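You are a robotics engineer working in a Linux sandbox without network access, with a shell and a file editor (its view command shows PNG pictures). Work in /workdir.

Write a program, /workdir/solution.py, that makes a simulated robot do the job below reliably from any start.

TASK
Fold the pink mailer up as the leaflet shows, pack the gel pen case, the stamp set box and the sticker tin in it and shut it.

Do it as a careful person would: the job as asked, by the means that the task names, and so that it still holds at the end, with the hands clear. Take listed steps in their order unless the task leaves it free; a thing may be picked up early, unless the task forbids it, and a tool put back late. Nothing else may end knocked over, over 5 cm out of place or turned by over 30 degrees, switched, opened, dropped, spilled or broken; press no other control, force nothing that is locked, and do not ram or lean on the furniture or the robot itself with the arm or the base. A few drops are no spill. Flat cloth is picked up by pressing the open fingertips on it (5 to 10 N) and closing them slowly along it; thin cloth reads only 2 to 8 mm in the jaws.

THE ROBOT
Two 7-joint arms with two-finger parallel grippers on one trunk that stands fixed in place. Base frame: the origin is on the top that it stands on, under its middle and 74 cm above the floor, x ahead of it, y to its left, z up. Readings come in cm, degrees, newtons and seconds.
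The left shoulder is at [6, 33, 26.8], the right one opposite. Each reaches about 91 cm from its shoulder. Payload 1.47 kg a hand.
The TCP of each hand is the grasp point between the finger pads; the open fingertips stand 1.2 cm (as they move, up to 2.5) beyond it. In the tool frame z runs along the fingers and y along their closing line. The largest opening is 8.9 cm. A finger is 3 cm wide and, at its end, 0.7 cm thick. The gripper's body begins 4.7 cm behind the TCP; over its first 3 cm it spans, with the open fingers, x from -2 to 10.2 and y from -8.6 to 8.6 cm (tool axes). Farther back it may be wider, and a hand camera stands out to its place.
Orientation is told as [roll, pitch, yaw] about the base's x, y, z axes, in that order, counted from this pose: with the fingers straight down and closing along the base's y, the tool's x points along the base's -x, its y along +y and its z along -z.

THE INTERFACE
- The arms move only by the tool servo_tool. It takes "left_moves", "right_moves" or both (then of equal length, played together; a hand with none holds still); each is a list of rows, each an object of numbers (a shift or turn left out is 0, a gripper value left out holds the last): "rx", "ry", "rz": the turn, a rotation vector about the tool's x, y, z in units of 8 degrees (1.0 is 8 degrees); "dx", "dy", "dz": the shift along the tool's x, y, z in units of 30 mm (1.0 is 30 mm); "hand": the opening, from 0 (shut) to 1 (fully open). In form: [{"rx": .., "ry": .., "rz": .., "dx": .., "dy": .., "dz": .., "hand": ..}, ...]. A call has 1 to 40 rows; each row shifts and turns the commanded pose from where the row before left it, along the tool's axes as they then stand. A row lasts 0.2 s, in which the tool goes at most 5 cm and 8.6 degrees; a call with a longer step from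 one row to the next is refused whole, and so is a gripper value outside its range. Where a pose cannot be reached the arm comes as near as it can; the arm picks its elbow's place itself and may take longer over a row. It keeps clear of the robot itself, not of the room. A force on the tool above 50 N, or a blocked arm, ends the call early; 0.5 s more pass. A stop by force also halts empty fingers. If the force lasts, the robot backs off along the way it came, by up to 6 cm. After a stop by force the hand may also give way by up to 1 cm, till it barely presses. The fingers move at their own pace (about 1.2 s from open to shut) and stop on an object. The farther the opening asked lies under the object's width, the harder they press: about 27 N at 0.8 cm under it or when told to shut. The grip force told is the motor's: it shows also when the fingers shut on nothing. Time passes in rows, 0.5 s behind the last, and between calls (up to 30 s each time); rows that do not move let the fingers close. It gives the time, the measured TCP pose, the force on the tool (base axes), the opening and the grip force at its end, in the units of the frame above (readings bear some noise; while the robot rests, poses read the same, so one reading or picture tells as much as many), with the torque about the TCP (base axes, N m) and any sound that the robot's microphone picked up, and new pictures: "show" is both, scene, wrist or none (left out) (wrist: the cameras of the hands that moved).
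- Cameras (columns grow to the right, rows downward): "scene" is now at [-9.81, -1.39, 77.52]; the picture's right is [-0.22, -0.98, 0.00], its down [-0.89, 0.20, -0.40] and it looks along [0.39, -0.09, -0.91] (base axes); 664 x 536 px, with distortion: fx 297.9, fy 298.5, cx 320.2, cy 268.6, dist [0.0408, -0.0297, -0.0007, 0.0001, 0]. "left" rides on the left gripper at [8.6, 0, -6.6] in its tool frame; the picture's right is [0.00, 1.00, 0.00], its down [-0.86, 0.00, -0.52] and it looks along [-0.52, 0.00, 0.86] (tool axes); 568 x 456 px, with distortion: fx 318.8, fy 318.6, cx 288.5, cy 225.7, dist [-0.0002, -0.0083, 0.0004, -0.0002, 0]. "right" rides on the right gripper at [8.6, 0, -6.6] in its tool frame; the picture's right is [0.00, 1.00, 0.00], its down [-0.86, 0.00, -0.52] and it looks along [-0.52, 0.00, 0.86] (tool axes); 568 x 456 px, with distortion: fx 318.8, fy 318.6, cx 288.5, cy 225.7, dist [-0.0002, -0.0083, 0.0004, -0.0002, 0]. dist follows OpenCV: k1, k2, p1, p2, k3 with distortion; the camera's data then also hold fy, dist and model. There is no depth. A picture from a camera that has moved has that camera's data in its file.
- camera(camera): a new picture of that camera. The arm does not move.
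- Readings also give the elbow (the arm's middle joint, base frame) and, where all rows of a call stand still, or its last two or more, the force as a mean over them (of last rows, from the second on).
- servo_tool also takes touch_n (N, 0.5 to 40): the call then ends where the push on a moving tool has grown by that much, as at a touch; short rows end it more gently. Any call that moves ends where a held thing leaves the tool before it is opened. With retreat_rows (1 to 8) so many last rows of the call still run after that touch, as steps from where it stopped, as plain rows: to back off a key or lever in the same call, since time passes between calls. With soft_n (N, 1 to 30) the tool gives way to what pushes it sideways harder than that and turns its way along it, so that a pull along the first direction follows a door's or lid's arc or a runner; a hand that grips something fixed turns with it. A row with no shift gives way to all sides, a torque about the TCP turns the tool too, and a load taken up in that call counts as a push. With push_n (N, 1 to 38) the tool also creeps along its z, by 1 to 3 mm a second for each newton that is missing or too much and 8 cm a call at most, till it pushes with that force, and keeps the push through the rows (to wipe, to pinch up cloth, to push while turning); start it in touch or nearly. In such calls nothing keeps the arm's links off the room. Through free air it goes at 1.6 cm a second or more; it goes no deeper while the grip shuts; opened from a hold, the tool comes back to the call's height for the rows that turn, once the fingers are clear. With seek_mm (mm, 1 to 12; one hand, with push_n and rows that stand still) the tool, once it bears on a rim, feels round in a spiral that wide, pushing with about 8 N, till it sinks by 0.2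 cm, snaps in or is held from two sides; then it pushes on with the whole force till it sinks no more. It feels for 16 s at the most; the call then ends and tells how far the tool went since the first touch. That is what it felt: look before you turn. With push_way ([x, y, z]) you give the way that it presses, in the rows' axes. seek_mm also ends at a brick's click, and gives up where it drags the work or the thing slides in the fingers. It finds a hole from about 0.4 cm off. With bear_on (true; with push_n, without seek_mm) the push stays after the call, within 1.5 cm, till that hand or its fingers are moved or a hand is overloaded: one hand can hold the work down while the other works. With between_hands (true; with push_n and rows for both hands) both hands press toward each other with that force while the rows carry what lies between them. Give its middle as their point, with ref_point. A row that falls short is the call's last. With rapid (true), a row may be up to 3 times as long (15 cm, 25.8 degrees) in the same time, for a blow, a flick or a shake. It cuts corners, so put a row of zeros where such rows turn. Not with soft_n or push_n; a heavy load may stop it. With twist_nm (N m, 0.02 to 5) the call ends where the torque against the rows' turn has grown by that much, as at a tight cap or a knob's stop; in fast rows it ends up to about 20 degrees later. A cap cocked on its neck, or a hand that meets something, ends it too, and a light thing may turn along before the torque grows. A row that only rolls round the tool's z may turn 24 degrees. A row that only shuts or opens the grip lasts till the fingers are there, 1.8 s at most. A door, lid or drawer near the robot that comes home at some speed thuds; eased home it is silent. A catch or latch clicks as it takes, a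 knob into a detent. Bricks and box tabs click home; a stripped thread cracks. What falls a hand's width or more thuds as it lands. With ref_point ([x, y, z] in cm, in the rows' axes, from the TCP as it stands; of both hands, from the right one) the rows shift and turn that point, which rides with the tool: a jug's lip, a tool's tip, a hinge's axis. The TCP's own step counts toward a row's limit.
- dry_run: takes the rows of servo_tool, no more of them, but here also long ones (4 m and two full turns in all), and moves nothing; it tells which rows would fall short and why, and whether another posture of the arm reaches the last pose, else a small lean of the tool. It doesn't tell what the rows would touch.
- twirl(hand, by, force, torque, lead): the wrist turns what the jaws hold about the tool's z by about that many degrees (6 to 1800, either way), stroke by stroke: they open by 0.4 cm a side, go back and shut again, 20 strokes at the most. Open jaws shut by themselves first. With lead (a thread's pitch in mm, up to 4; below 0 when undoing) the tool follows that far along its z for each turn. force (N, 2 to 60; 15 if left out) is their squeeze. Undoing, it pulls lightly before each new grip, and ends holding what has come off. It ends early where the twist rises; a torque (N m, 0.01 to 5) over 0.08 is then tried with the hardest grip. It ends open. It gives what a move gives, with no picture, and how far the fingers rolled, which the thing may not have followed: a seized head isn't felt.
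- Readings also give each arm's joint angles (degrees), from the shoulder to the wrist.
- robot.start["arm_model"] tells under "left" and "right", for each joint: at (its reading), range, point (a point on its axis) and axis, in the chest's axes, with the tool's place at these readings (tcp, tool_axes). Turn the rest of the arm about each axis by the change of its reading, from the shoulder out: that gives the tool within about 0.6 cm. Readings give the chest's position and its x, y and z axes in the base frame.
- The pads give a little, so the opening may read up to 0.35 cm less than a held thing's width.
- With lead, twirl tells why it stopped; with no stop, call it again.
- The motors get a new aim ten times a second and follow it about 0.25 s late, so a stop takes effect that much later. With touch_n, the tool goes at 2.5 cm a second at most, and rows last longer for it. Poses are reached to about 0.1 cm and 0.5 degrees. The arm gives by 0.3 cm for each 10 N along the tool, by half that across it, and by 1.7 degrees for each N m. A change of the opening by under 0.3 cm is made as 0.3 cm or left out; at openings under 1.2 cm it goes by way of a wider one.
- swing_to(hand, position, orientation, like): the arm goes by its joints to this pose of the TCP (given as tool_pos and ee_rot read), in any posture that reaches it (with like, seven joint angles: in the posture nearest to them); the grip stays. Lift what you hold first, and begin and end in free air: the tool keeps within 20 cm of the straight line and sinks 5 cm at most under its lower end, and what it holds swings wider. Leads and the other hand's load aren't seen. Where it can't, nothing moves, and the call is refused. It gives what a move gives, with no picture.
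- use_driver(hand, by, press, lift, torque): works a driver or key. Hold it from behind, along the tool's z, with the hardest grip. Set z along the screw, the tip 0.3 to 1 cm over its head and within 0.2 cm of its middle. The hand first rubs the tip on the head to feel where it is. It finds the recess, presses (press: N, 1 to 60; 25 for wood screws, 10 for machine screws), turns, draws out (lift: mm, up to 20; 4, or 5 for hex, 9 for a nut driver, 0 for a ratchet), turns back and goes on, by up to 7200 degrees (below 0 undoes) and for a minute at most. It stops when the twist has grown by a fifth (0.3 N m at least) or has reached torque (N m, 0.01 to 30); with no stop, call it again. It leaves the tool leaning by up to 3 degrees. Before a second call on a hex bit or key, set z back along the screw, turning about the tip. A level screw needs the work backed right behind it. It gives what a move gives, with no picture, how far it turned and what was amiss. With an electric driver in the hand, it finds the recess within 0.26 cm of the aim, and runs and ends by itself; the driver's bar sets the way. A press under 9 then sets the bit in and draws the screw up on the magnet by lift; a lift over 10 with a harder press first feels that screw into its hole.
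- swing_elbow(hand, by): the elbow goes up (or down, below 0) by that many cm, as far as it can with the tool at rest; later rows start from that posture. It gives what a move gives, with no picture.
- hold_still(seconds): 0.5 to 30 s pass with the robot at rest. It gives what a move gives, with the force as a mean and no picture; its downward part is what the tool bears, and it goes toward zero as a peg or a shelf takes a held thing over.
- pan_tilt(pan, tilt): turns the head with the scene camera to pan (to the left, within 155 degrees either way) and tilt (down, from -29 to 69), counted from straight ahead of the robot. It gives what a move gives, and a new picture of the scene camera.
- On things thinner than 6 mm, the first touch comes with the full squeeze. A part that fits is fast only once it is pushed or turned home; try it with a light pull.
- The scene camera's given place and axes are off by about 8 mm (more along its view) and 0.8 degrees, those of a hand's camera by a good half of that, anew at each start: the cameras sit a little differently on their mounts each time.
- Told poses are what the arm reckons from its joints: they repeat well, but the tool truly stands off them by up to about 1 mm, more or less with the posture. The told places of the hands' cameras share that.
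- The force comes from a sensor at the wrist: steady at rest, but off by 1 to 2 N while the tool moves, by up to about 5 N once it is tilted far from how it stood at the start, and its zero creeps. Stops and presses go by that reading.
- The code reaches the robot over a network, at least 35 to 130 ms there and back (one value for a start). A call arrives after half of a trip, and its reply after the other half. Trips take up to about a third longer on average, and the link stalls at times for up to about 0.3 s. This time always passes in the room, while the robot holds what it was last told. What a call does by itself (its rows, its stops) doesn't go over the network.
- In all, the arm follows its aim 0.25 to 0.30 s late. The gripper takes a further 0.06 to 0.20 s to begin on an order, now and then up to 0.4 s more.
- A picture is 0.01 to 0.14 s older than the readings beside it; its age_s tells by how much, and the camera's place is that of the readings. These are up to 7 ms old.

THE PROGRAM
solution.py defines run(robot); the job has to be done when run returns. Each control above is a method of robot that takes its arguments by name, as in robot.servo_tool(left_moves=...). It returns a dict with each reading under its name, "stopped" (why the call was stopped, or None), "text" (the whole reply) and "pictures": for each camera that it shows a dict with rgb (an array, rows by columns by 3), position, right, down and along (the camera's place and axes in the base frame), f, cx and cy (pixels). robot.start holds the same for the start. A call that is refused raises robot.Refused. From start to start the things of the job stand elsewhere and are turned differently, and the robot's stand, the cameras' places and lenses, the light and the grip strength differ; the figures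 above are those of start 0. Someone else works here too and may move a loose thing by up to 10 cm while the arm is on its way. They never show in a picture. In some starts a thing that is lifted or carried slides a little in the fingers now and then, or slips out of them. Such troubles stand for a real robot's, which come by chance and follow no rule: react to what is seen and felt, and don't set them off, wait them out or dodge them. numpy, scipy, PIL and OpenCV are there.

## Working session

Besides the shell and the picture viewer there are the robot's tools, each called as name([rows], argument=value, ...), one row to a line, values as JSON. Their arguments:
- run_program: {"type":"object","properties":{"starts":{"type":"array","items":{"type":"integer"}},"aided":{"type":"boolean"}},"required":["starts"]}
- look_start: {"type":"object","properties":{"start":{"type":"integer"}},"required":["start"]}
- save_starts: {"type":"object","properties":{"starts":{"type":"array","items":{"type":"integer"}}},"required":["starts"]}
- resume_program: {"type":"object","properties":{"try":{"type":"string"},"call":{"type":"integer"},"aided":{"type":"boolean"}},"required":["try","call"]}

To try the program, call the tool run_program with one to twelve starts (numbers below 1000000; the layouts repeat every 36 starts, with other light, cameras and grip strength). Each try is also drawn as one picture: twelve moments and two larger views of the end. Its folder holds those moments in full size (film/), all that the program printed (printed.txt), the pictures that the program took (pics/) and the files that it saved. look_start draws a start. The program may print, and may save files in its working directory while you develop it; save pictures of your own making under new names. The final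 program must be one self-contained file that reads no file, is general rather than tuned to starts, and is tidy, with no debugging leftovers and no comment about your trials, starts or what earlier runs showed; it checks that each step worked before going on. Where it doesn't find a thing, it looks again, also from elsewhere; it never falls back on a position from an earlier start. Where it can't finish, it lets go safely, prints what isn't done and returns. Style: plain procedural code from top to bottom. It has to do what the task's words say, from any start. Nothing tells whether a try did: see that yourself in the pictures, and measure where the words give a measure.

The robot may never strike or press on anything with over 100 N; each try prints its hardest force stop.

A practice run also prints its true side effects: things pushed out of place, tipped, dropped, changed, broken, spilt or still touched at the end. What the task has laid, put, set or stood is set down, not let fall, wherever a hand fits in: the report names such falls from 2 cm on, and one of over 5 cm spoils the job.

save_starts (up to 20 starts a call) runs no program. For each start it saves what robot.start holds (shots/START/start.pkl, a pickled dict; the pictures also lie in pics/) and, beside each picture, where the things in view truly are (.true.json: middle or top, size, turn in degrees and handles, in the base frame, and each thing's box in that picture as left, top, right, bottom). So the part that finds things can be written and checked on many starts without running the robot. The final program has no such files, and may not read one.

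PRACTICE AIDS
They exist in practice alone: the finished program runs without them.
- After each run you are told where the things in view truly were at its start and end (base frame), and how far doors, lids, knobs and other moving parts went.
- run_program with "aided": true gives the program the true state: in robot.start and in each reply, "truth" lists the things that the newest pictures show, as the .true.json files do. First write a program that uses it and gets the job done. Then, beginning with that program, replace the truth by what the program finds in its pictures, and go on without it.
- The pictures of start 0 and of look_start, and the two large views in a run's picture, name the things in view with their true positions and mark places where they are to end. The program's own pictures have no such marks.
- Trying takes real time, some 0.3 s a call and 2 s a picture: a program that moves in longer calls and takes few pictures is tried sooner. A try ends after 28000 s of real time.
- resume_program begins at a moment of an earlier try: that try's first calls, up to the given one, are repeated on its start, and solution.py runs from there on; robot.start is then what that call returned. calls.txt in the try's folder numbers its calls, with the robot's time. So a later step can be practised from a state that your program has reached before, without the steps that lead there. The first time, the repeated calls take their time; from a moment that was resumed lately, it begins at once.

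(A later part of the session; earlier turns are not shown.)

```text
truly, at the end (base frame, cm): pink mailer middle [43.8, -33.0, 0.2], turned 97.0 degrees; gel pen case middle [44.7, -32.8, 1.1], turned 97.0 degrees; stamp set box middle [44.2, -33.0, 2.8], turned 97.0 degrees; sticker tin middle [43.6, -32.6, 4.4], turned -83.0 degrees; pink mailer right wall top middle [42.7, -23.8, 6.9], turned to 82.7 degrees (shut 90.0, open 0.0); pink mailer right lid wing middle [42.6, -24.9, 4.3], turned to 96.1 degrees (shut 90.0, open 0.0); pink mailer right inner wall middle [42.7, -24.2, 3.6], turned to 96.6 degrees (shut 90.0, open 0.0); pink mailer right outer wall middle [42.7, -23.5, 3.5], turned to 89.6 degrees (shut 90.0, open 0.0); pink mailer lid middle [43.5, -33.0, 6.8], turned to 91.4 degrees (shut 90.0, open 0.0); pink mailer tuck flap middle [49.1, -32.4, 3.7], turned to 88.2 degrees (shut 90.0, open 0.0); pink mailer back wall middle [38.0, -33.7, 3.5], turned to 89.5 degrees (shut 90.0, open 0.0); pink mailer left wall top middle [44.8, -42.2, 6.9], turned to 86.5 degrees (shut 90.0, open 0.0); pink mailer front wall middle [49.4, -32.4, 3.5], turned to 90.5 degrees (shut 90.0, open 0.0); pink mailer left outer wall middle [44.9, -42.6, 3.5], turned to 89.6 degrees (shut 90.0, open 0.0); pink mailer left lid wing middle [44.4, -41.0, 4.3], turned to 99.2 degrees (shut 90.0, open 0.0); pink mailer left inner wall middle [44.8, -41.8, 3.6], turned to 92.8 degrees (shut 90.0, open 0.0)
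truly, parts that move: pink mailer front wall turns from 90 (shut) to 0 (open) degrees: 0 at the start, -43.9 to 91.1 on the way, 90.5 at the end; pink mailer left front ear turns from 90 (shut) to 0 (open) degrees: -0 at the start, -0 to 162.4 on the way, 89.5 at the end; pink mailer right front ear turns from 90 (shut) to 0 (open) degrees: -0 at the start, -0 to 163.4 on the way, 89.5 at the end; pink mailer left outer wall turns from 90 (shut) to 0 (open) degrees: -0 at the start, -2.2 to 90 on the way, 89.6 at the end; pink mailer right outer wall turns from 90 (shut) to 0 (open) degrees: -0 at the start, -1.1 to 90.4 on the way, 89.6 at the end; pink mailer back wall turns from 90 (shut) to 0 (open) degrees: -0 at the start, -0 to 137.3 on the way, 89.5 at the end; pink mailer left wall top turns from 90 (shut) to 0 (open) degrees: 0 at the start, 0 to 87.1 on the way, 86.5 at the end; pink mailer right wall top turns from 90 (shut) to 0 (open) degrees: 0 at the start, -0.8 to 82.7 on the way, 82.7 at the end
Done: the mailer is folded, packed and shut.

start 487: the program ran to its end; ended at 406 s after 233 calls; force stops 0; side effects: none; picture: runs/111_start487/film.png
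truly, at the start (base frame, cm): pink mailer middle [43.7, -56.6, 0.2], turned 87.0 degrees; gel pen case middle [34.6, -27.1, 1.4], turned -117.0 degrees; pink mailer inside top [43.3, -56.6, 0.3], turned 87.0 degrees; stamp set box middle [27.0, -23.3, 1.5], turned -117.0 degrees; sticker tin middle [19.5, -19.4, 1.4], turned -117.0 degrees; burnisher middle [51.5, 9.0, 1.2], turned 94.0 degrees; pink mailer right outer wall middle [44.3, -43.7, 0.2], turned to -0.0 degrees (shut 90.0, open 0.0); pink mailer right back ear middle [35.3, -44.4, 0.2], turned to 0.0 degrees (shut 90.0, open 0.0); pink mailer right wall top middle [44.4, -40.0, 0.2], turned to 0.0 degrees (shut 90.0, open 0.0); pink mailer back wall middle [34.6, -56.2, 0.2], turned to -0.0 degrees (shut 90.0, open 0.0); pink mailer right front ear middle [53.2, -45.2, 0.2], turned to -0.0 degrees (shut 90.0, open 0.0); pink mailer right inner wall middle [44.6, -36.4, 0.2], turned to 0.0 degrees (shut 90.0, open 0.0); pink mailer front wall middle [52.7, -57.0, 0.2], turned to 0.0 degrees (shut 90.0, open 0.0); caddy middle [36.5, 13.0, 1.8], turned 90.0 degrees; pink mailer right lid wing middle [26.1, -44.8, 0.2], turned to 0.0 degrees (shut 90.0, open 0.0); pink mailer lid middle [25.6, -55.8, 0.2], turned to -0.0 degrees (shut 90.0, open 0.0)
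truly, at the end (base frame, cm): pink mailer middle [44.5, -13.3, 6.0], turned 102.0 degrees; gel pen case middle [34.6, -27.1, 1.4], turned -117.0 degrees; pink mailer inside top [44.3, -13.3, 5.7], turned 102.0 degrees; stamp set box middle [27.0, -23.3, 1.5], turned -117.0 degrees; sticker tin middle [19.5, -19.4, 1.4], turned -117.0 degrees; pink mailer left wall top middle [40.1, -23.5, 8.4], turned to 87.2 degrees (shut 90.0, open 0.0)
truly, parts that move: pink mailer right outer wall turns from 90 (shut) to 0 (open) degrees: -0 at the start, -1.5 to 90.5 on the way, 89.6 at the end; pink mailer right back ear turns from 90 (shut) to 0 (open) degrees: 0 at the start, 0 to 160.4 on the way, 89.5 at the end; pink mailer right wall top turns from 90 (shut) to 0 (open) degrees: 0 at the start, 0 to 83.4 on the way, 82.5 at the end; pink mailer back wall turns from 90 (shut) to 0 (open) degrees: -0 at the start, -0 to 137.1 on the way, 89.4 at the end; pink mailer right front ear turns from 90 (shut) to 0 (open) degrees: -0 at the start, -0 to 165.1 on the way, 89.5 at the end; pink mailer right inner wall turns from 90 (shut) to 0 (open) degrees: 0 at the start, 0 to 109.5 on the way, 96.9 at the end; pink mailer front wall turns from 90 (shut) to 0 (open) degrees: 0 at the start, -43.7 to 89.9 on the way, 89.9 at the end; pink mailer right lid wing turns from 90 (shut) to 0 (open) degrees: 0 at the start, 0 to 0.9 on the way, 0.7 at the end
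Not done: packing it, shutting it; the gel pen case is not to be seen.

start 491: the program ran to its end; ended at 596 s after 323 calls; force stops 0; side effects: none; picture: runs/111_start491/film.png
truly, at the start (base frame, cm): pink mailer middle [23.2, -31.0, 0.2], turned 122.0 degrees; gel pen case middle [27.1, 6.7, 1.4], turned -155.0 degrees; pink mailer inside top [22.8, -31.2, 0.3], turned 122.0 degrees; stamp set box middle [23.6, 14.4, 1.5], turned -155.0 degrees; sticker tin middle [20.0, 22.1, 1.4], turned -155.0 degrees; pink mailer left front ear middle [37.1, -36.2, 0.2], turned to -0.0 degrees (shut 90.0, open 0.0); pink mailer front wall middle [30.9, -26.2, 0.2], turned to 0.0 degrees (shut 90.0, open 0.0); pink mailer left outer wall middle [30.1, -41.9, 0.2], turned to -0.0 degrees (shut 90.0, open 0.0); pink mailer left wall top middle [32.1, -45.1, 0.2], turned to 0.0 degrees (shut 90.0, open 0.0); pink mailer left inner wall middle [34.0, -48.1, 0.2], turned to 0.0 degrees (shut 90.0, open 0.0); order board middle [23.6, 14.4, 0.3], turned -155.0 degrees; pink mailer left back ear middle [21.9, -45.8, 0.2], turned to 0.0 degrees (shut 90.0, open 0.0); pink mailer right front ear middle [24.5, -16.2, 0.2], turned to -0.0 degrees (shut 90.0, open 0.0); pink mailer back wall middle [15.5, -35.9, 0.2], turned to -0.0 degrees (shut 90.0, open 0.0); pink mailer right outer wall middle [16.3, -20.1, 0.2], turned to -0.0 degrees (shut 90.0, open 0.0); pink mailer right wall top middle [14.3, -16.9, 0.2], turned to 0.0 degrees (shut 90.0, open 0.0)
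truly, at the end (base frame, cm): pink mailer middle [38.7, -25.0, 0.2], turned 87.0 degrees; gel pen case middle [39.7, -25.2, 1.1], turned -93.0 degrees; pink mailer inside top [38.3, -25.0, 0.3], turned 87.0 degrees; stamp set box middle [39.2, -24.8, 2.8], turned 87.0 degrees; sticker tin middle [38.8, -25.0, 4.4], turned -93.0 degrees; pink mailer right wall top middle [39.2, -15.7, 6.9], turned to 87.5 degrees (shut 90.0, open 0.0); pink mailer right lid wing middle [39.0, -16.7, 4.2], turned to 94.6 degrees (shut 90.0, open 0.0); pink mailer lid middle [38.6, -25.0, 6.7], turned to 91.5 degrees (shut 90.0, open 0.0); pink mailer right inner wall middle [39.2, -16.1, 3.6], turned to 91.9 degrees (shut 90.0, open 0.0); pink mailer right outer wall middle [39.2, -15.4, 3.5], turned to 89.6 degrees (shut 90.0, open 0.0); pink mailer left wall top middle [38.2, -34.2, 6.9], turned to 88.2 degrees (shut 90.0, open 0.0); pink mailer tuck flap middle [44.2, -25.3, 3.5], turned to 88.1 degrees (shut 90.0, open 0.0); pink mailer front wall middle [44.5, -25.3, 3.5], turned to 90.0 degrees (shut 90.0, open 0.0); pink mailer back wall middle [33.0, -24.7, 3.5], turned to 90.4 degrees (shut 90.0, open 0.0); pink mailer left outer wall middle [38.2, -34.6, 3.5], turned to 89.6 degrees (shut 90.0, open 0.0); pink mailer left inner wall middle [38.3, -33.8, 3.6], turned to 91.2 degrees (shut 90.0, open 0.0)
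truly, parts that move: pink mailer left front ear turns from 90 (shut) to 0 (open) degrees: -0 at the start, -0 to 163.8 on the way, 89.5 at the end; pink mailer front wall turns from 90 (shut) to 0 (open) degrees: 0 at the start, -43.3 to 91 on the way, 90 at the end; pink mailer left outer wall turns from 90 (shut) to 0 (open) degrees: -0 at the start, -1.4 to 90 on the way, 89.6 at the end; pink mailer left wall top turns from 90 (shut) to 0 (open) degrees: 0 at the start, 0 to 90.1 on the way, 88.2 at the end; pink mailer left inner wall turns from 90 (shut) to 0 (open) degrees: 0 at the start, 0 to 109.8 on the way, 91.2 at the end; pink mailer left back ear turns from 90 (shut) to 0 (open) degrees: 0 at the start, -1 to 158.8 on the way, 89.5 at the end; pink mailer right front ear turns from 90 (shut) to 0 (open) degrees: -0 at the start, -0 to 166.3 on the way, 89.5 at the end; pink mailer back wall turns from 90 (shut) to 0 (open) degrees: -0 at the start, -0 to 137.2 on the way, 90.4 at the end
Done: the mailer is folded, packed and shut.

start 498: the program ran to its end; ended at 631 s after 341 calls; force stops 0; side effects: none; picture: runs/111_start498/film.png
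truly, at the start (base frame, cm): pink mailer middle [35.4, -51.0, 0.2], turned 59.0 degrees; gel pen case middle [18.0, -21.5, 1.4], turned -175.0 degrees; pink mailer inside top [35.1, -50.8, 0.3], turned 59.0 degrees; stamp set box middle [17.2, -13.0, 1.5], turned -175.0 degrees; sticker tin middle [16.5, -4.6, 1.4], turned -175.0 degrees; pink mailer front wall middle [43.2, -55.6, 0.2], turned to 0.0 degrees (shut 90.0, open 0.0); pink mailer right front ear middle [49.2, -45.4, 0.2], turned to -0.0 degrees (shut 90.0, open 0.0); pink mailer right outer wall middle [42.1, -39.8, 0.2], turned to -0.0 degrees (shut 90.0, open 0.0); burnisher middle [41.5, 19.0, 1.2], turned 94.0 degrees; pink mailer back wall middle [27.6, -46.3, 0.2], turned to -0.0 degrees (shut 90.0, open 0.0); pink mailer right wall top middle [43.9, -36.7, 0.2], turned to -0.0 degrees (shut 90.0, open 0.0); pink mailer right back ear middle [33.8, -36.2, 0.2], turned to 0.0 degrees (shut 90.0, open 0.0); pink mailer left front ear middle [37.1, -65.7, 0.2], turned to -0.0 degrees (shut 90.0, open 0.0); pink mailer left outer wall middle [28.8, -62.1, 0.2], turned to -0.0 degrees (shut 90.0, open 0.0); pink mailer right inner wall middle [45.8, -33.6, 0.2], turned to 0.0 degrees (shut 90.0, open 0.0); pink mailer left wall top middle [26.9, -65.2, 0.2], turned to 0.0 degrees (shut 90.0, open 0.0)
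truly, at the end (base frame, cm): pink mailer middle [43.1, -31.9, 0.2], turned 92.0 degrees; gel pen case middle [43.9, -31.6, 1.1], turned -88.0 degrees; stamp set box middle [43.5, -31.8, 2.8], turned -87.0 degrees; sticker tin middle [43.1, -31.7, 4.4], turned 92.0 degrees; pink mailer right wall top middle [42.8, -22.6, 6.9], turned to 85.6 degrees (shut 90.0, open 0.0); pink mailer right lid wing middle [42.6, -23.6, 4.3], turned to 94.4 degrees (shut 90.0, open 0.0); pink mailer lid middle [42.9, -31.9, 6.8], turned to 91.3 degrees (shut 90.0, open 0.0); pink mailer right inner wall middle [42.8, -23.0, 3.6], turned to 93.7 degrees (shut 90.0, open 0.0); pink mailer right outer wall middle [42.8, -22.3, 3.5], turned to 89.6 degrees (shut 90.0, open 0.0); pink mailer left wall top middle [43.5, -41.1, 6.9], turned to 86.8 degrees (shut 90.0, open 0.0); pink mailer tuck flap middle [48.5, -31.7, 3.7], turned to 88.3 degrees (shut 90.0, open 0.0); pink mailer back wall middle [37.4, -32.1, 3.5], turned to 89.5 degrees (shut 90.0, open 0.0); pink mailer front wall middle [48.9, -31.7, 3.5], turned to 90.6 degrees (shut 90.0, open 0.0); pink mailer left outer wall middle [43.5, -41.5, 3.5], turned to 89.6 degrees (shut 90.0, open 0.0); pink mailer left lid wing middle [43.2, -40.0, 4.3], turned to 98.7 degrees (shut 90.0, open 0.0); pink mailer left inner wall middle [43.5, -40.8, 3.6], turned to 92.5 degrees (shut 90.0, open 0.0)
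truly, parts that move: pink mailer front wall turns from 90 (shut) to 0 (open) degrees: 0 at the start, -41.4 to 91.1 on the way, 90.6 at the end; pink mailer right front ear turns from 90 (shut) to 0 (open) degrees: -0 at the start, -0.4 to 162.3 on the way, 89.5 at the end; pink mailer right outer wall turns from 90 (shut) to 0 (open) degrees: -0 at the start, -22.4 to 90.5 on the way, 89.6 at the end; pink mailer back wall turns from 90 (shut) to 0 (open) degrees: -0 at the start, -0 to 136.3 on the way, 89.5 at the end; pink mailer right wall top turns from 90 (shut) to 0 (open) degrees: -0 at the start, -0 to 87.6 on the way, 85.6 at the end; pink mailer right back ear turns from 90 (shut) to 0 (open) degrees: 0 at the start, 0 to 163.8 on the way, 89.5 at the end; pink mailer left front ear turns from 90 (shut) to 0 (open) degrees: -0 at the start, -0 to 162.9 on the way, 89.5 at the end; pink mailer left outer wall turns from 90 (shut) to 0 (open) degrees: -0 at the start, -2.2 to 90 on the way, 89.6 at the end
Done: the mailer is folded, packed and shut.
```

```bash
cd /workdir/dev; python3 sm.py 111 | grep -v 'left the tool\|item not seen\|sticks out' | grep -A14 "start47[67]\|start48[0125]\|start49" | grep -v "^--" | awk '/^# 111_start(471|479|487)/{s=1;next} /^# /{s=0} !s' | cut -c1-190 | head -60; echo; tail -32 ../runs/111_start487/log.txt | cut -c1-220
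```

```text
# 111_start476 [512s c287] Done: the mailer is folded, packed and shut.
      pressed 4 7 0.05 0.75 (-0.2 0.0 z0.2 y-0 t0) back=88 lid=-21
# 111_start477 [596s c331] Done: the mailer is folded, packed and shut.
   [253s c137] look r ok 0.58 moved(-0.1 -0.4 -1) back=81 | true (0.1 0.0 z1.1 y1 t6) lo=6 back=79
      pressed 4 12 0.09 0.44 (-0.1 -0.1 z0.2 y-0 t0) rfe=88 back=88 lid=-21
# 111_start478 [536s c307] Done: the mailer is folded, packed and shut.
   [36s c18] look r ok 0.96 moved(0.5 -0.7 -0) | true (-0.7 0.1 z0.2 y0 t0)
   [195s c100] look r ok 0.62 moved(-0.1 -0.4 -1) back=79 | true (0.0 0.1 z1.0 y2 t5) lo=5 back=79
      pressed 4 29 0.1 0.37 (-0.2 -0.1 z0.2 y-1 t0) back=89 lid=-22
# 111_start480 [547s c297] Done: the mailer is folded, packed and shut.
   [214s c108] look r ok 0.60 moved(-0.1 -0.2 -1) back=79 | true (-0.0 0.1 z0.8 y2 t4) lo=4 back=79
      pressed 4 5 0.07 0.53 (-0.1 0.2 z0.2 y-1 t0) back=89 lid=-20
# 111_start481 [599s c336] Done: the mailer is folded, packed and shut.
   [67s c41] stopped: stopped in row 2 (left hand): the force on the tool passed its limit at 50 N 
   [259s c139] look r ok 0.77 moved(-0.1 -0.2 -1) back=81 | true (-0.2 0.0 z0.7 y1 t3) back=79
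      pressed 4 8 0.1 0.77 (-0.4 -0.3 z0.2 y-1 t0) back=86 lid=-19
   [426s c248] look r ok 0.63 moved(0.2 -0.1 0) | true (-0.0 0.1 z0.2 y-1 t0) rt=85 ri=94 lt=85
   [452s c264] look r ok 0.60 moved(-0.1 0.0 -0) | true (0.1 0.1 z0.2 y-1 t0) rt=85 ri=94 lt=85
   [599s c336] look r ok 0.93 moved(0.2 -0.4 -1) | true (-0.5 0.1 z0.2 y0 t0) lt=85 li=95 rt=85
# 111_start482 [551s c301] Done: the mailer is folded, packed and shut.
      pressed 4 6 0.09 0.67 (-0.2 0.1 z0.2 y0 t0) back=87 lid=-19
   [389s c218]   put False 0.0 [-0.  1. -0.]
   [426s c240] look l ok 0.62 moved(-0.5 0.1 2) | true (0.2 0.1 z0.2 y-1 t0)
# 111_start485 [663s c363] Done: the mailer is folded, packed and shut.
   [18s c9] lead right 58 [([ 35., -48., -34.]), ([ 31., -37., -34.])] ((1.7), (0.0))
   [37s c18] lead right 21 [([ 31., -42., -35.]), ([ 28., -36., -35.])] ((1.1), (0.2))
   [48s c26] lead right 4 [([ 29., -39., -35.]), ([ 26., -36., -35.])] ((0.3), (0.0))
   [74s c41] look l ok 0.96 moved(2.2 -0.2 1) | true (-0.1 0.2 z0.2 y1 t0)
   [92s c50] look r ok 0.95 moved(0.4 -0.8 0) | true (-0.6 0.4 z0.2 y1 t0)
   [270s c139] look r ok 0.69 moved(-0.0 -0.1 -1) back=81 | true (0.1 -0.1 z0.7 y1 t3) back=79
      pressed 4 5 0.06 0.51 (-0.2 -0.3 z0.2 y-1 t0) back=88 lid=-20
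   [494s c277]   put False 0.24 [0. 0. 0.]
   [510s c287]   pick failed [ 0. -0.  1.]
# 111_start491 [594s c321] Done: the mailer is folded, packed and shut.
   [35s c17] lead left 35 [([ 23., -31.,  32.]), ([ 28., -24.,  32.])] ((0.6), (0.2))
   [45s c20] look r ok 0.96 moved(0.0 1.1 0) | true (0.2 -0.8 z0.2 y-0 t0)
   [54s c27] look r ok 0.97 moved(-2.8 1.4 5) | true (0.2 -0.9 z0.2 y-0 t0)
   [54s c27] lead right 6 [([ 25., -26.,  36.]), ([ 31., -24.,  36.])] ((0.4), (0.2))
   [56s c29] look r ok 0.96 moved(-0.0 0.0 -0) | true (0.2 -0.9 z0.2 y-0 t0)
   [65s c36] look r ok 0.95 moved(-1.4 0.5 2) | true (0.1 -0.9 z0.2 y-0 t0)
   [82s c42] look r ok 0.95 moved(-0.7 -0.1 -0) | true (0.5 0.3 z0.2 y-0 t0)
   [93s c49] look l ok 0.92 moved(0.2 -0.6 0) | true (0.2 0.6 z0.2 y-1 t0)
   [186s c99] short: left 14.5 [  56.2   57.1  -70.5   57.5 -102.5  -95.   175.7] row 1 (row 1: joint 6, 7 at its end (1 is at the shoulder)
      pressed 4 6 0.04 0.65 (-0.1 -0.1 z0.2 y-0 t0) back=88 lid=-21
   [473s c263] look l ok 0.53 moved(0.4 -0.2 -1) | true (-0.3 0.4 z0.2 y1 t0)
# 111_start498 [628s c339] Done: the mailer is folded, packed and shut.
   [18s c9] lead right 63 [([ 36., -51., -31.]), ([ 25., -52., -31.])] ((2.3), (12.3))
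   [38s c21] lead right 44 [([ 29., -51., -31.]), ([ 20., -50., -31.])] ((1.6), (15.1))
   [51s c32] look r ok 0.92 moved(1.3 1.7 -0) | true (-0.1 -0.3 z0.2 y-1 t0)
   [51s c32] lead right 22 [([ 24., -50., -31.]), ([ 19., -47., -31.])] ((1.1), (9.6))
   [66s c43] look r ok 0.93 moved(2.3 -0.0 -1) | true (-0.3 -0.1 z0.2 y-0 t0)
   [66s c43] lead right 19 [([ 22., -50., -33.]), ([ 19., -48., -33.])] ((0.4), (12.5))
   [77s c53] look r ok 0.94 moved(3.0 0.1 -1) | true (-0.2 -0.1 z0.2 y0 t0)
   [77s c53] lead right 20 [([ 21., -50., -33.])] ((0.4), (12.5))
   [200s c114] short: left 8.1 [ 44.7  53.7  38.9  22.8 152.  -82.9 -99.4] row 3 (row 3: the arm is stretched
      pressed 4 7 0.08 0.53 (0.0 -0.2 z0.2 y-0 t0) back=87 lid=-19

[246s c131] short: left 3.7 [ 42.4  75.7  -7.5  20.9  25.4  80.2 134.7] ['left hand out of reach, approached as far as the arm can: row 2 (row 2: the arm is stretched; short by 0.9 cm and 0.0 degrees)', "left joints allo
[253s c140]   pressed 10 10 0.07 0.88
[254s c141] == bend_lid_back left
[258s c143] look l ok 0.86 moved(0.3 0.4 0) back=88 | true (-0.1 -0.3 z0.2 y-0 t0) back=85
[271s c151]   pressed 4 10 0.1 0.77
[274s c154] look l ok 0.90 moved(-0.0 0.1 0) back=89 lid=-24 | true (-0.2 -0.3 z0.2 y-0 t0) back=86 lid=-19
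[274s c154] == roll_side left
[282s c160]   side share 0.68
[282s c160]   sticks out 23218 0
[282s c160]   sticks out 5025 0
[296s c163] side left width 0.92 clicks 0
[309s c175]   clicks 2
[309s c175] == pinch_side left
[321s c184] look r ok 0.93 moved(0.1 -0.1 -1) lid=-22 | true (-0.2 0.1 z0.2 y0 t0) li=97 lt=83 lid=-19 rfe=87 rbe=87
[321s c184] == roll_side right
[329s c190]   side share 0.55
[329s c190]   sticks out 25134 0
[329s c190]   sticks out 5482 0
[338s c193] side right width 0.97 clicks 2
[351s c204]   clicks 2
[352s c206] look r ok 0.91 moved(0.2 0.1 1) lid=-19 | true (-0.1 0.0 z0.4 y-0 t1) li=97 lt=83 lid=-18
[355s c208] == take_front right
[367s c214] plan floor 11 [array([ 50., -12.,  22.])] (np.float64(1.3), np.float64(11.7))
[372s c215]   tilt 0.0
[378s c220] look l ok 0.86 moved(0.2 0.2 0) lid=-18 | true (-0.1 -0.2 z0.2 y-1 t0) lid=-18 lt=82 li=97
[378s c220] == pack_item gel pen case
[378s c220]   with right 0 3.4
[384s c221]   cross low 1 -1.7
[390s c223]   item not seen 0.28
[390s c223]   item not seen 0.42
[390s c223]   item not seen 0.31
[403s c231] TROUBLE the gel pen case is not to be seen
```

View /workdir/runs/111_start487/film.png

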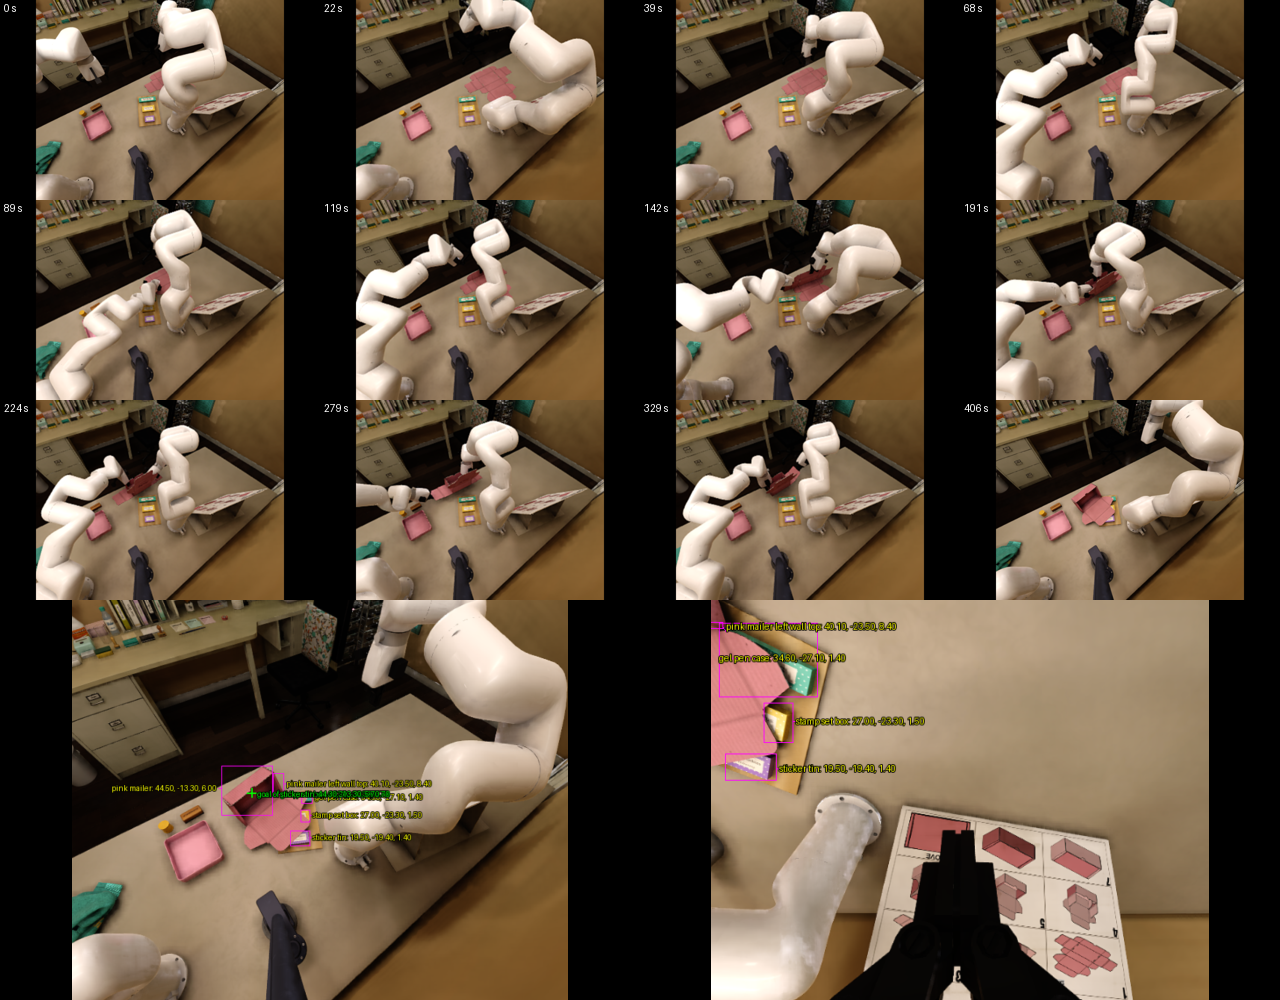

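View /workdir/runs/111_start471/film.png

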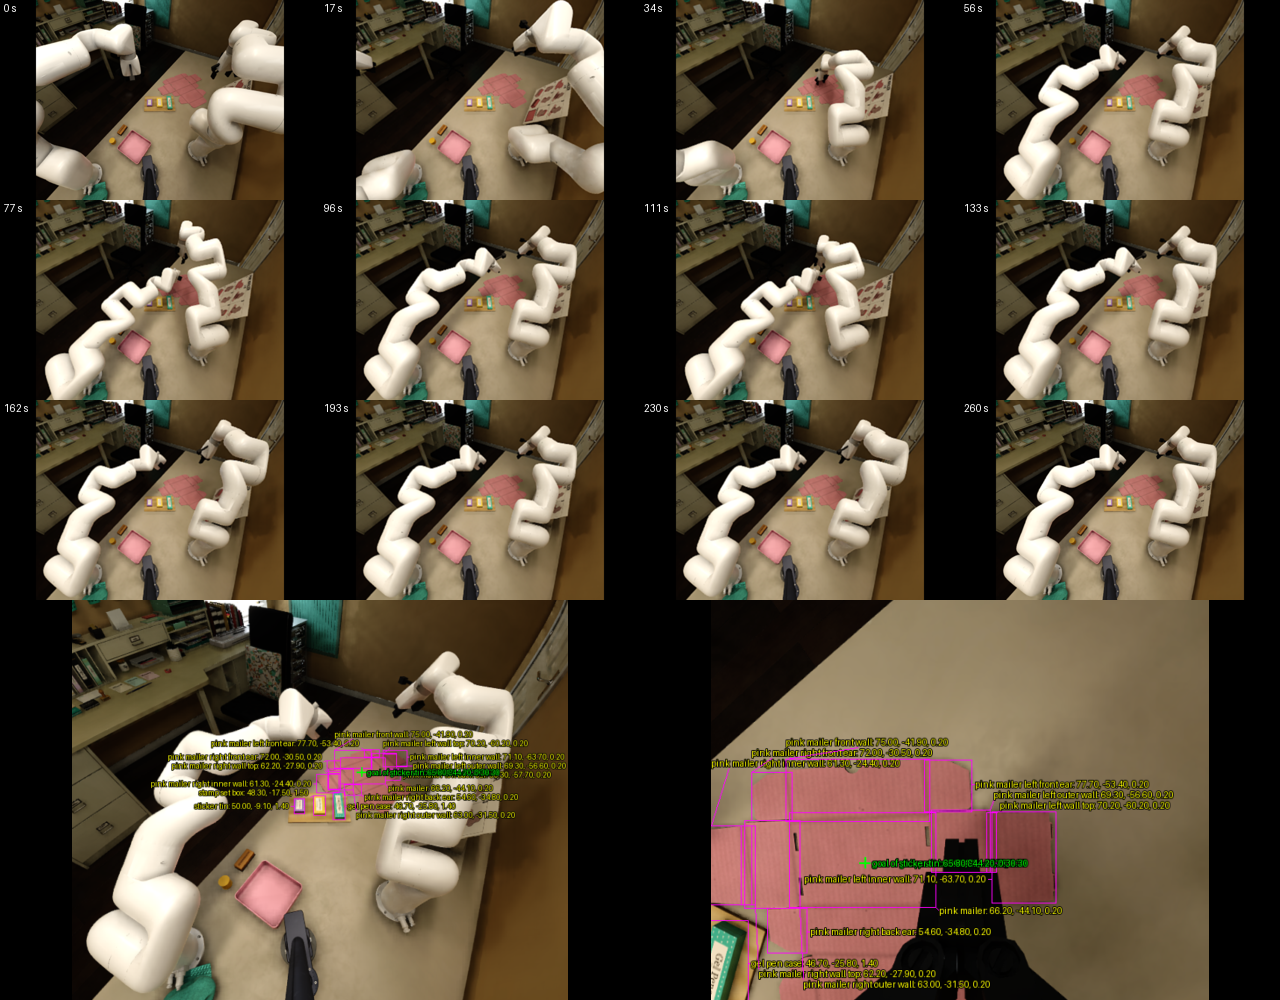

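```bash
cd /workdir/dev; head -30 ../runs/111_start471/log.txt | cut -c1-200; echo; grep -v "look . ok" ../runs/111_start479/log.txt | cut -c1-260 | head -70; cat q12.py
```

```text
[11s c5] survey [0.47, 0.67, 0.41]
[17s c9] survey [0.47, 0.67, 0.46]
[17s c9] == drag
[17s c9] lead right 476 [array([ 68., -44.,  16.]), array([ 65., -44.,  16.])] (np.float64(0.9), np.float64(276.8))
[27s c12] look r ok 0.96 moved(0.1 -0.0 -0) | true (-0.1 -0.0 z0.2 y-0 t0)
[36s c19] stopped: stopped in row 2 (right hand): the held thing left the tool; the commanded pose is now the measured one
[39s c22] look r ok 0.96 moved(1.1 -0.6 -2) | true (0.0 -0.1 z0.2 y-0 t0)
[39s c22] lead right 366 [array([ 66., -44.,  14.]), array([ 65., -44.,  14.])] (np.float64(0.5), np.float64(270.4))
[53s c26] look r ok 0.95 moved(-0.0 -0.2 -0) | true (0.1 0.1 z0.2 y0 t0)
[56s c28] look r ok 0.93 moved(-0.0 0.1 0) | true (0.1 0.0 z0.2 y-0 t0)
[60s c30] look l ok 0.98 moved(0.4 0.6 0) | true (-0.3 -0.6 z0.2 y-0 t0)
[64s c32] look l ok 0.94 moved(-1.2 -0.5 -0) | true (0.8 -0.1 z0.2 y0 t0)
[64s c32] calibrated 4 0.96 {'left': array([ 0.3, -0.7, -0.2,  0.3, -0.2,  0.3]), 'right': array([-0.1,  0. ,  0.6,  0.3,  0.5,  0.1])}
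[64s c32] == raise_front right
[64s c32]   pin 12 1 332.0 -4.5
[71s c35] look r ok 0.77 moved(0.0 0.2 0) | true (-0.0 -0.2 z0.2 y-0 t0)
[73s c36] short: left 3.0 [ 56.7  92.6 -24.4  19.8  21.9  19.3  95.4] ['left hand out of reach, approached as far as the arm can: row 3 (row 3: the arm is stretched; short by 0.7 cm and 1.0 degrees)',
[82s c42] look r ok 0.94 moved(-0.1 -0.1 -0) front=-0 | true (0.0 -0.0 z0.2 y0 t0) front=0
[82s c42] == drag
[82s c42] lead right 370 [array([ 66., -44.,  14.]), array([ 65., -44.,  14.])] (np.float64(0.4), np.float64(273.6))
[88s c46] look r ok 0.95 moved(-0.0 0.0 0) front=1 | true (0.0 -0.1 z0.2 y-0 t0)
[92s c48] look r ok 0.93 moved(0.0 -0.0 -0) front=-1 | true (0.0 -0.0 z0.2 y0 t0) front=0
[96s c50] look l ok 0.98 moved(0.0 -0.1 -0) front=0 | true (0.0 0.0 z0.2 y0 t0)
[100s c52] look l ok 0.95 moved(-0.1 -0.1 -0) front=0 | true (0.1 0.1 z0.2 y0 t0) front=0
[100s c52] calibrated 4 0.96 {'left': array([ 0.3, -0.7, -0.2,  0.4, -0.3,  0.3]), 'right': array([-0.1, -0. ,  0.6,  0.3,  0.5,  0. ])}
[100s c52] == raise_front right
[100s c52]   pin 12 1 334.0 -4.5
[108s c55] look r ok 0.79 moved(0.1 0.3 1) front=-2 | true (-0.1 -0.2 z0.2 y-1 t0) front=0
[110s c56] short: left 3.0 [ 55.6  92.7 -20.1  18.9  15.4  19.6  97.9] ['left hand out of reach, approached as far as the arm can: row 3 (row 3: the arm is stretched; short by 0.7 cm and 1.0 degrees)'
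[119s c62] look r ok 0.93 moved(-0.1 -0.2 -1) front=0 | true (0.0 -0.0 z0.2 y-0 t0) front=0

[11s c5] survey [0.6, 0.66, 0.45]
[18s c9] survey [0.61, 0.66, 0.45]
[18s c9] == drag
[18s c9] lead left 137 [array([ 17., -16., -45.]), array([ 28., -25., -45.])] (np.float64(0.9), np.float64(0.0))
[37s c18] stopped: stopped in row 9 (left hand): the held thing left the tool; the commanded pose is now the measured one
[42s c21] lead right 68 [array([ 22., -22., -50.]), array([ 27., -23., -50.])] (np.float64(0.3), np.float64(0.7))
[52s c30] lead right 7 [array([ 25., -22., -51.]), array([ 28., -22., -51.])] (np.float64(0.2), np.float64(0.7))
[62s c39] lead right 2 [array([ 27., -22., -52.])] (np.float64(0.2), np.float64(0.7))
[72s c42] untwist right [  3. -61. -26. 162. -12.  67. -47.] [-26. -48.  -3. 130.  12.  92. -65.]
[84s c49] untwist left [-12.  36.  83. 100. -22.  72. -67.] [ 51.  12.   2.  75.  15.  92. -88.]
[93s c55] calibrated 4 0.93 {'left': array([ 0.4, -0. , -0.4,  0.2,  0.8, -0. ]), 'right': array([-0.8, -0.4,  0.9, -0.2,  0.3, -0.3])}
[93s c55] == raise_front right
[93s c55]   pin 3 18 1.0 -4.5
[98s c56] untwist right [-68. -76.  63. 154.  60.  92.  96.] [-41. -42.  27. 118.  19. 103. 124.]
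[117s c73]   on table False
[143s c86] == drag
[143s c86] lead right 1 [array([ 27., -23., -51.])] (np.float64(0.2), np.float64(0.7))
[149s c89] untwist right [ 13. -62. -34. 160. -20.  67. -41.] [-25. -46.  -3. 129.  12.  91. -65.]
[164s c99] calibrated 4 0.95 {'left': array([ 0.4, -0.1, -0.4,  0.1,  0.8,  0. ]), 'right': array([-0.8, -0.4,  0.8, -0.2,  0.3, -0.2])}
[164s c99] == raise_front right
[164s c99]   pin 3 18 1.0 -4.5
[169s c100] untwist right [-66. -73.  62. 154.  58.  89.  98.] [-41. -42.  27. 118.  19. 103. 124.]
[189s c117]   on table False
[214s c130] == drag
[214s c130] lead right 1 [array([ 27., -22., -51.])] (np.float64(0.2), np.float64(0.7))
[220s c133] untwist right [ 13. -61. -33. 160. -20.  68. -41.] [-24. -46.  -3. 129.  12.  91. -65.]
[235s c143] calibrated 4 0.94 {'left': array([ 0.4, -0. , -0.4,  0.2,  0.8,  0. ]), 'right': array([-0.8, -0.5,  0.8, -0.3,  0.3, -0.3])}
[235s c143] == raise_front right
[235s c143]   pin 4 18 1.0 -4.5
[240s c144] untwist right [-66. -73.  62. 154.  58.  89.  98.] [-41. -42.  27. 118.  19. 103. 124.]
[260s c161]   on table False
[285s c174] == drag
[285s c174] lead right 1 [array([ 27., -22., -50.])] (np.float64(0.2), np.float64(0.7))
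[291s c177] untwist right [ 13. -62. -34. 160. -20.  68. -41.] [-24. -46.  -3. 129.  12.  91. -65.]
[306s c187] calibrated 4 0.94 {'left': array([ 0.4, -0. , -0.4,  0.2,  0.7,  0. ]), 'right': array([-0.8, -0.5,  0.9, -0.2,  0.3, -0.2])}
[306s c187] == raise_front right
[306s c187]   pin 4 18 1.0 -4.5
[311s c188] untwist right [-65. -72.  62. 154.  58.  88.  98.] [-40. -42.  27. 118.  20. 103. 124.]
[331s c206]   on table False
[357s c219] == drag
[357s c219] lead right 1 [array([ 27., -22., -50.])] (np.float64(0.2), np.float64(0.7))
[362s c222] untwist right [ 14. -61. -33. 160. -19.  67. -41.] [-23. -46.  -3. 129.  12.  91. -65.]
[377s c232] calibrated 4 0.94 {'left': array([ 0.4,  0. , -0.4,  0.2,  0.7, -0. ]), 'right': array([-0.8, -0.5,  0.9, -0.2,  0.4, -0.3])}
[377s c232] == raise_front right
[377s c232]   pin 5 18 1.0 -4.5
[382s c233] untwist right [-63. -70.  62. 154.  57.  86.  99.] [-40. -42.  27. 118.  20. 103. 124.]
[403s c250]   on table True
[417s c257] plan tuck 14 [array([30., -9., 16.])] (np.float64(1.9), np.float64(12.2))
[425s c258]   tilt 0.0
[431s c259] == raise_back right
[433s c262]   pin back 2
[449s c272] stopped: stopped in row 4 (left hand): the arm was blocked (upper arm on something outside); the commanded pose is now the measured one
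[449s c272] TROUBLE anew the left hand could not go its way
[449s c272] == take_anew right
[461s c278] look r BAD 0.08 moved(0.0 0.0 0) back=0 front=52 | true (-10.9 0.1 z5.8 y-2 t58) lfe=-24 front=10 lo=-18
[463s c280] look r BAD 0.11 moved(0.0 0.0 0) back=0 front=52 | true (-10.9 0.1 z5.8 y-2 t58) lfe=-24 lo=-18 front=10
[466s c282] look r BAD 0.28 moved(0.0 0.0 0) back=0 front=52 | true (-10.9 0.1 z5.8 y-2 t58) lfe=-24 lo=-18 front=10 back=56
[466s c282] TROUBLE anew the mailer is not to be seen as it should be
[466s c282] == take_anew right
[471s c286] look r BAD 0.07 moved(0.0 0.0 0) back=0 front=52 | true (-10.9 0.1 z5.8 y-2 t58) lfe=-24 front=10 lo=-18
[473s c288] look r BAD 0.10 moved(0.0 0.0 0) back=0 front=52 | true (-10.9 0.1 z5.8 y-2 t58) lfe=-24 lo=-18 front=10
[475s c290] look r BAD 0.07 moved(0.0 0.0 0) back=0 front=52 | true (-10.9 0.1 z5.8 y-2 t58) lfe=-24 lo=-18 front=10 back=56
[475s c290] TROUBLE anew the mailer is not to be seen as it should be
[475s c290] == take_anew right
[480s c294] look r BAD 0.06 moved(0.0 0.0 0) back=0 front=52 | true (-10.9 0.1 z5.8 y-2 t58) lfe=-24 front=10 lo=-18
[482s c296] look r BAD 0.11 moved(0.0 0.0 0) back=0 front=52 | true (-10.9 0.1 z5.8 y-2 t58) lfe=-24 lo=-18 front=10
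[484s c298] look r BAD 0.28 moved(0.0 0.0 0) back=0 front=52 | true (-10.9 0.1 z5.8 y-2 t58) lfe=-24 lo=-18 front=10 back=56
[484s c298] TROUBLE anew the mailer is not to be seen as it should be
[484s c298] == take_anew right
[489s c302] look r BAD 0.06 moved(0.0 0.0 0) back=0 front=52 | true (-10.9 0.1 z5.8 y-2 t58) lfe=-24 front=10 lo=-18
from q0 import *
import off
o=''
for i in range(36):
    B=setup(i); STATE['box']=B
    c=min(starting_unease(h,B[None])[0] for h in HANDS)
    if c>3:
        hand,spot=max(((hand,spot) for hand in HANDS for spot in ON_FLOOR),key=lambda c:dragging_leeway(*c)); p=plan_drag(hand,spot)
        print(i,f(B),round(c),hand,int(spot is not ON_FLOOR[0]),f(p[-1]) if p else '',STATE['planned'])
```

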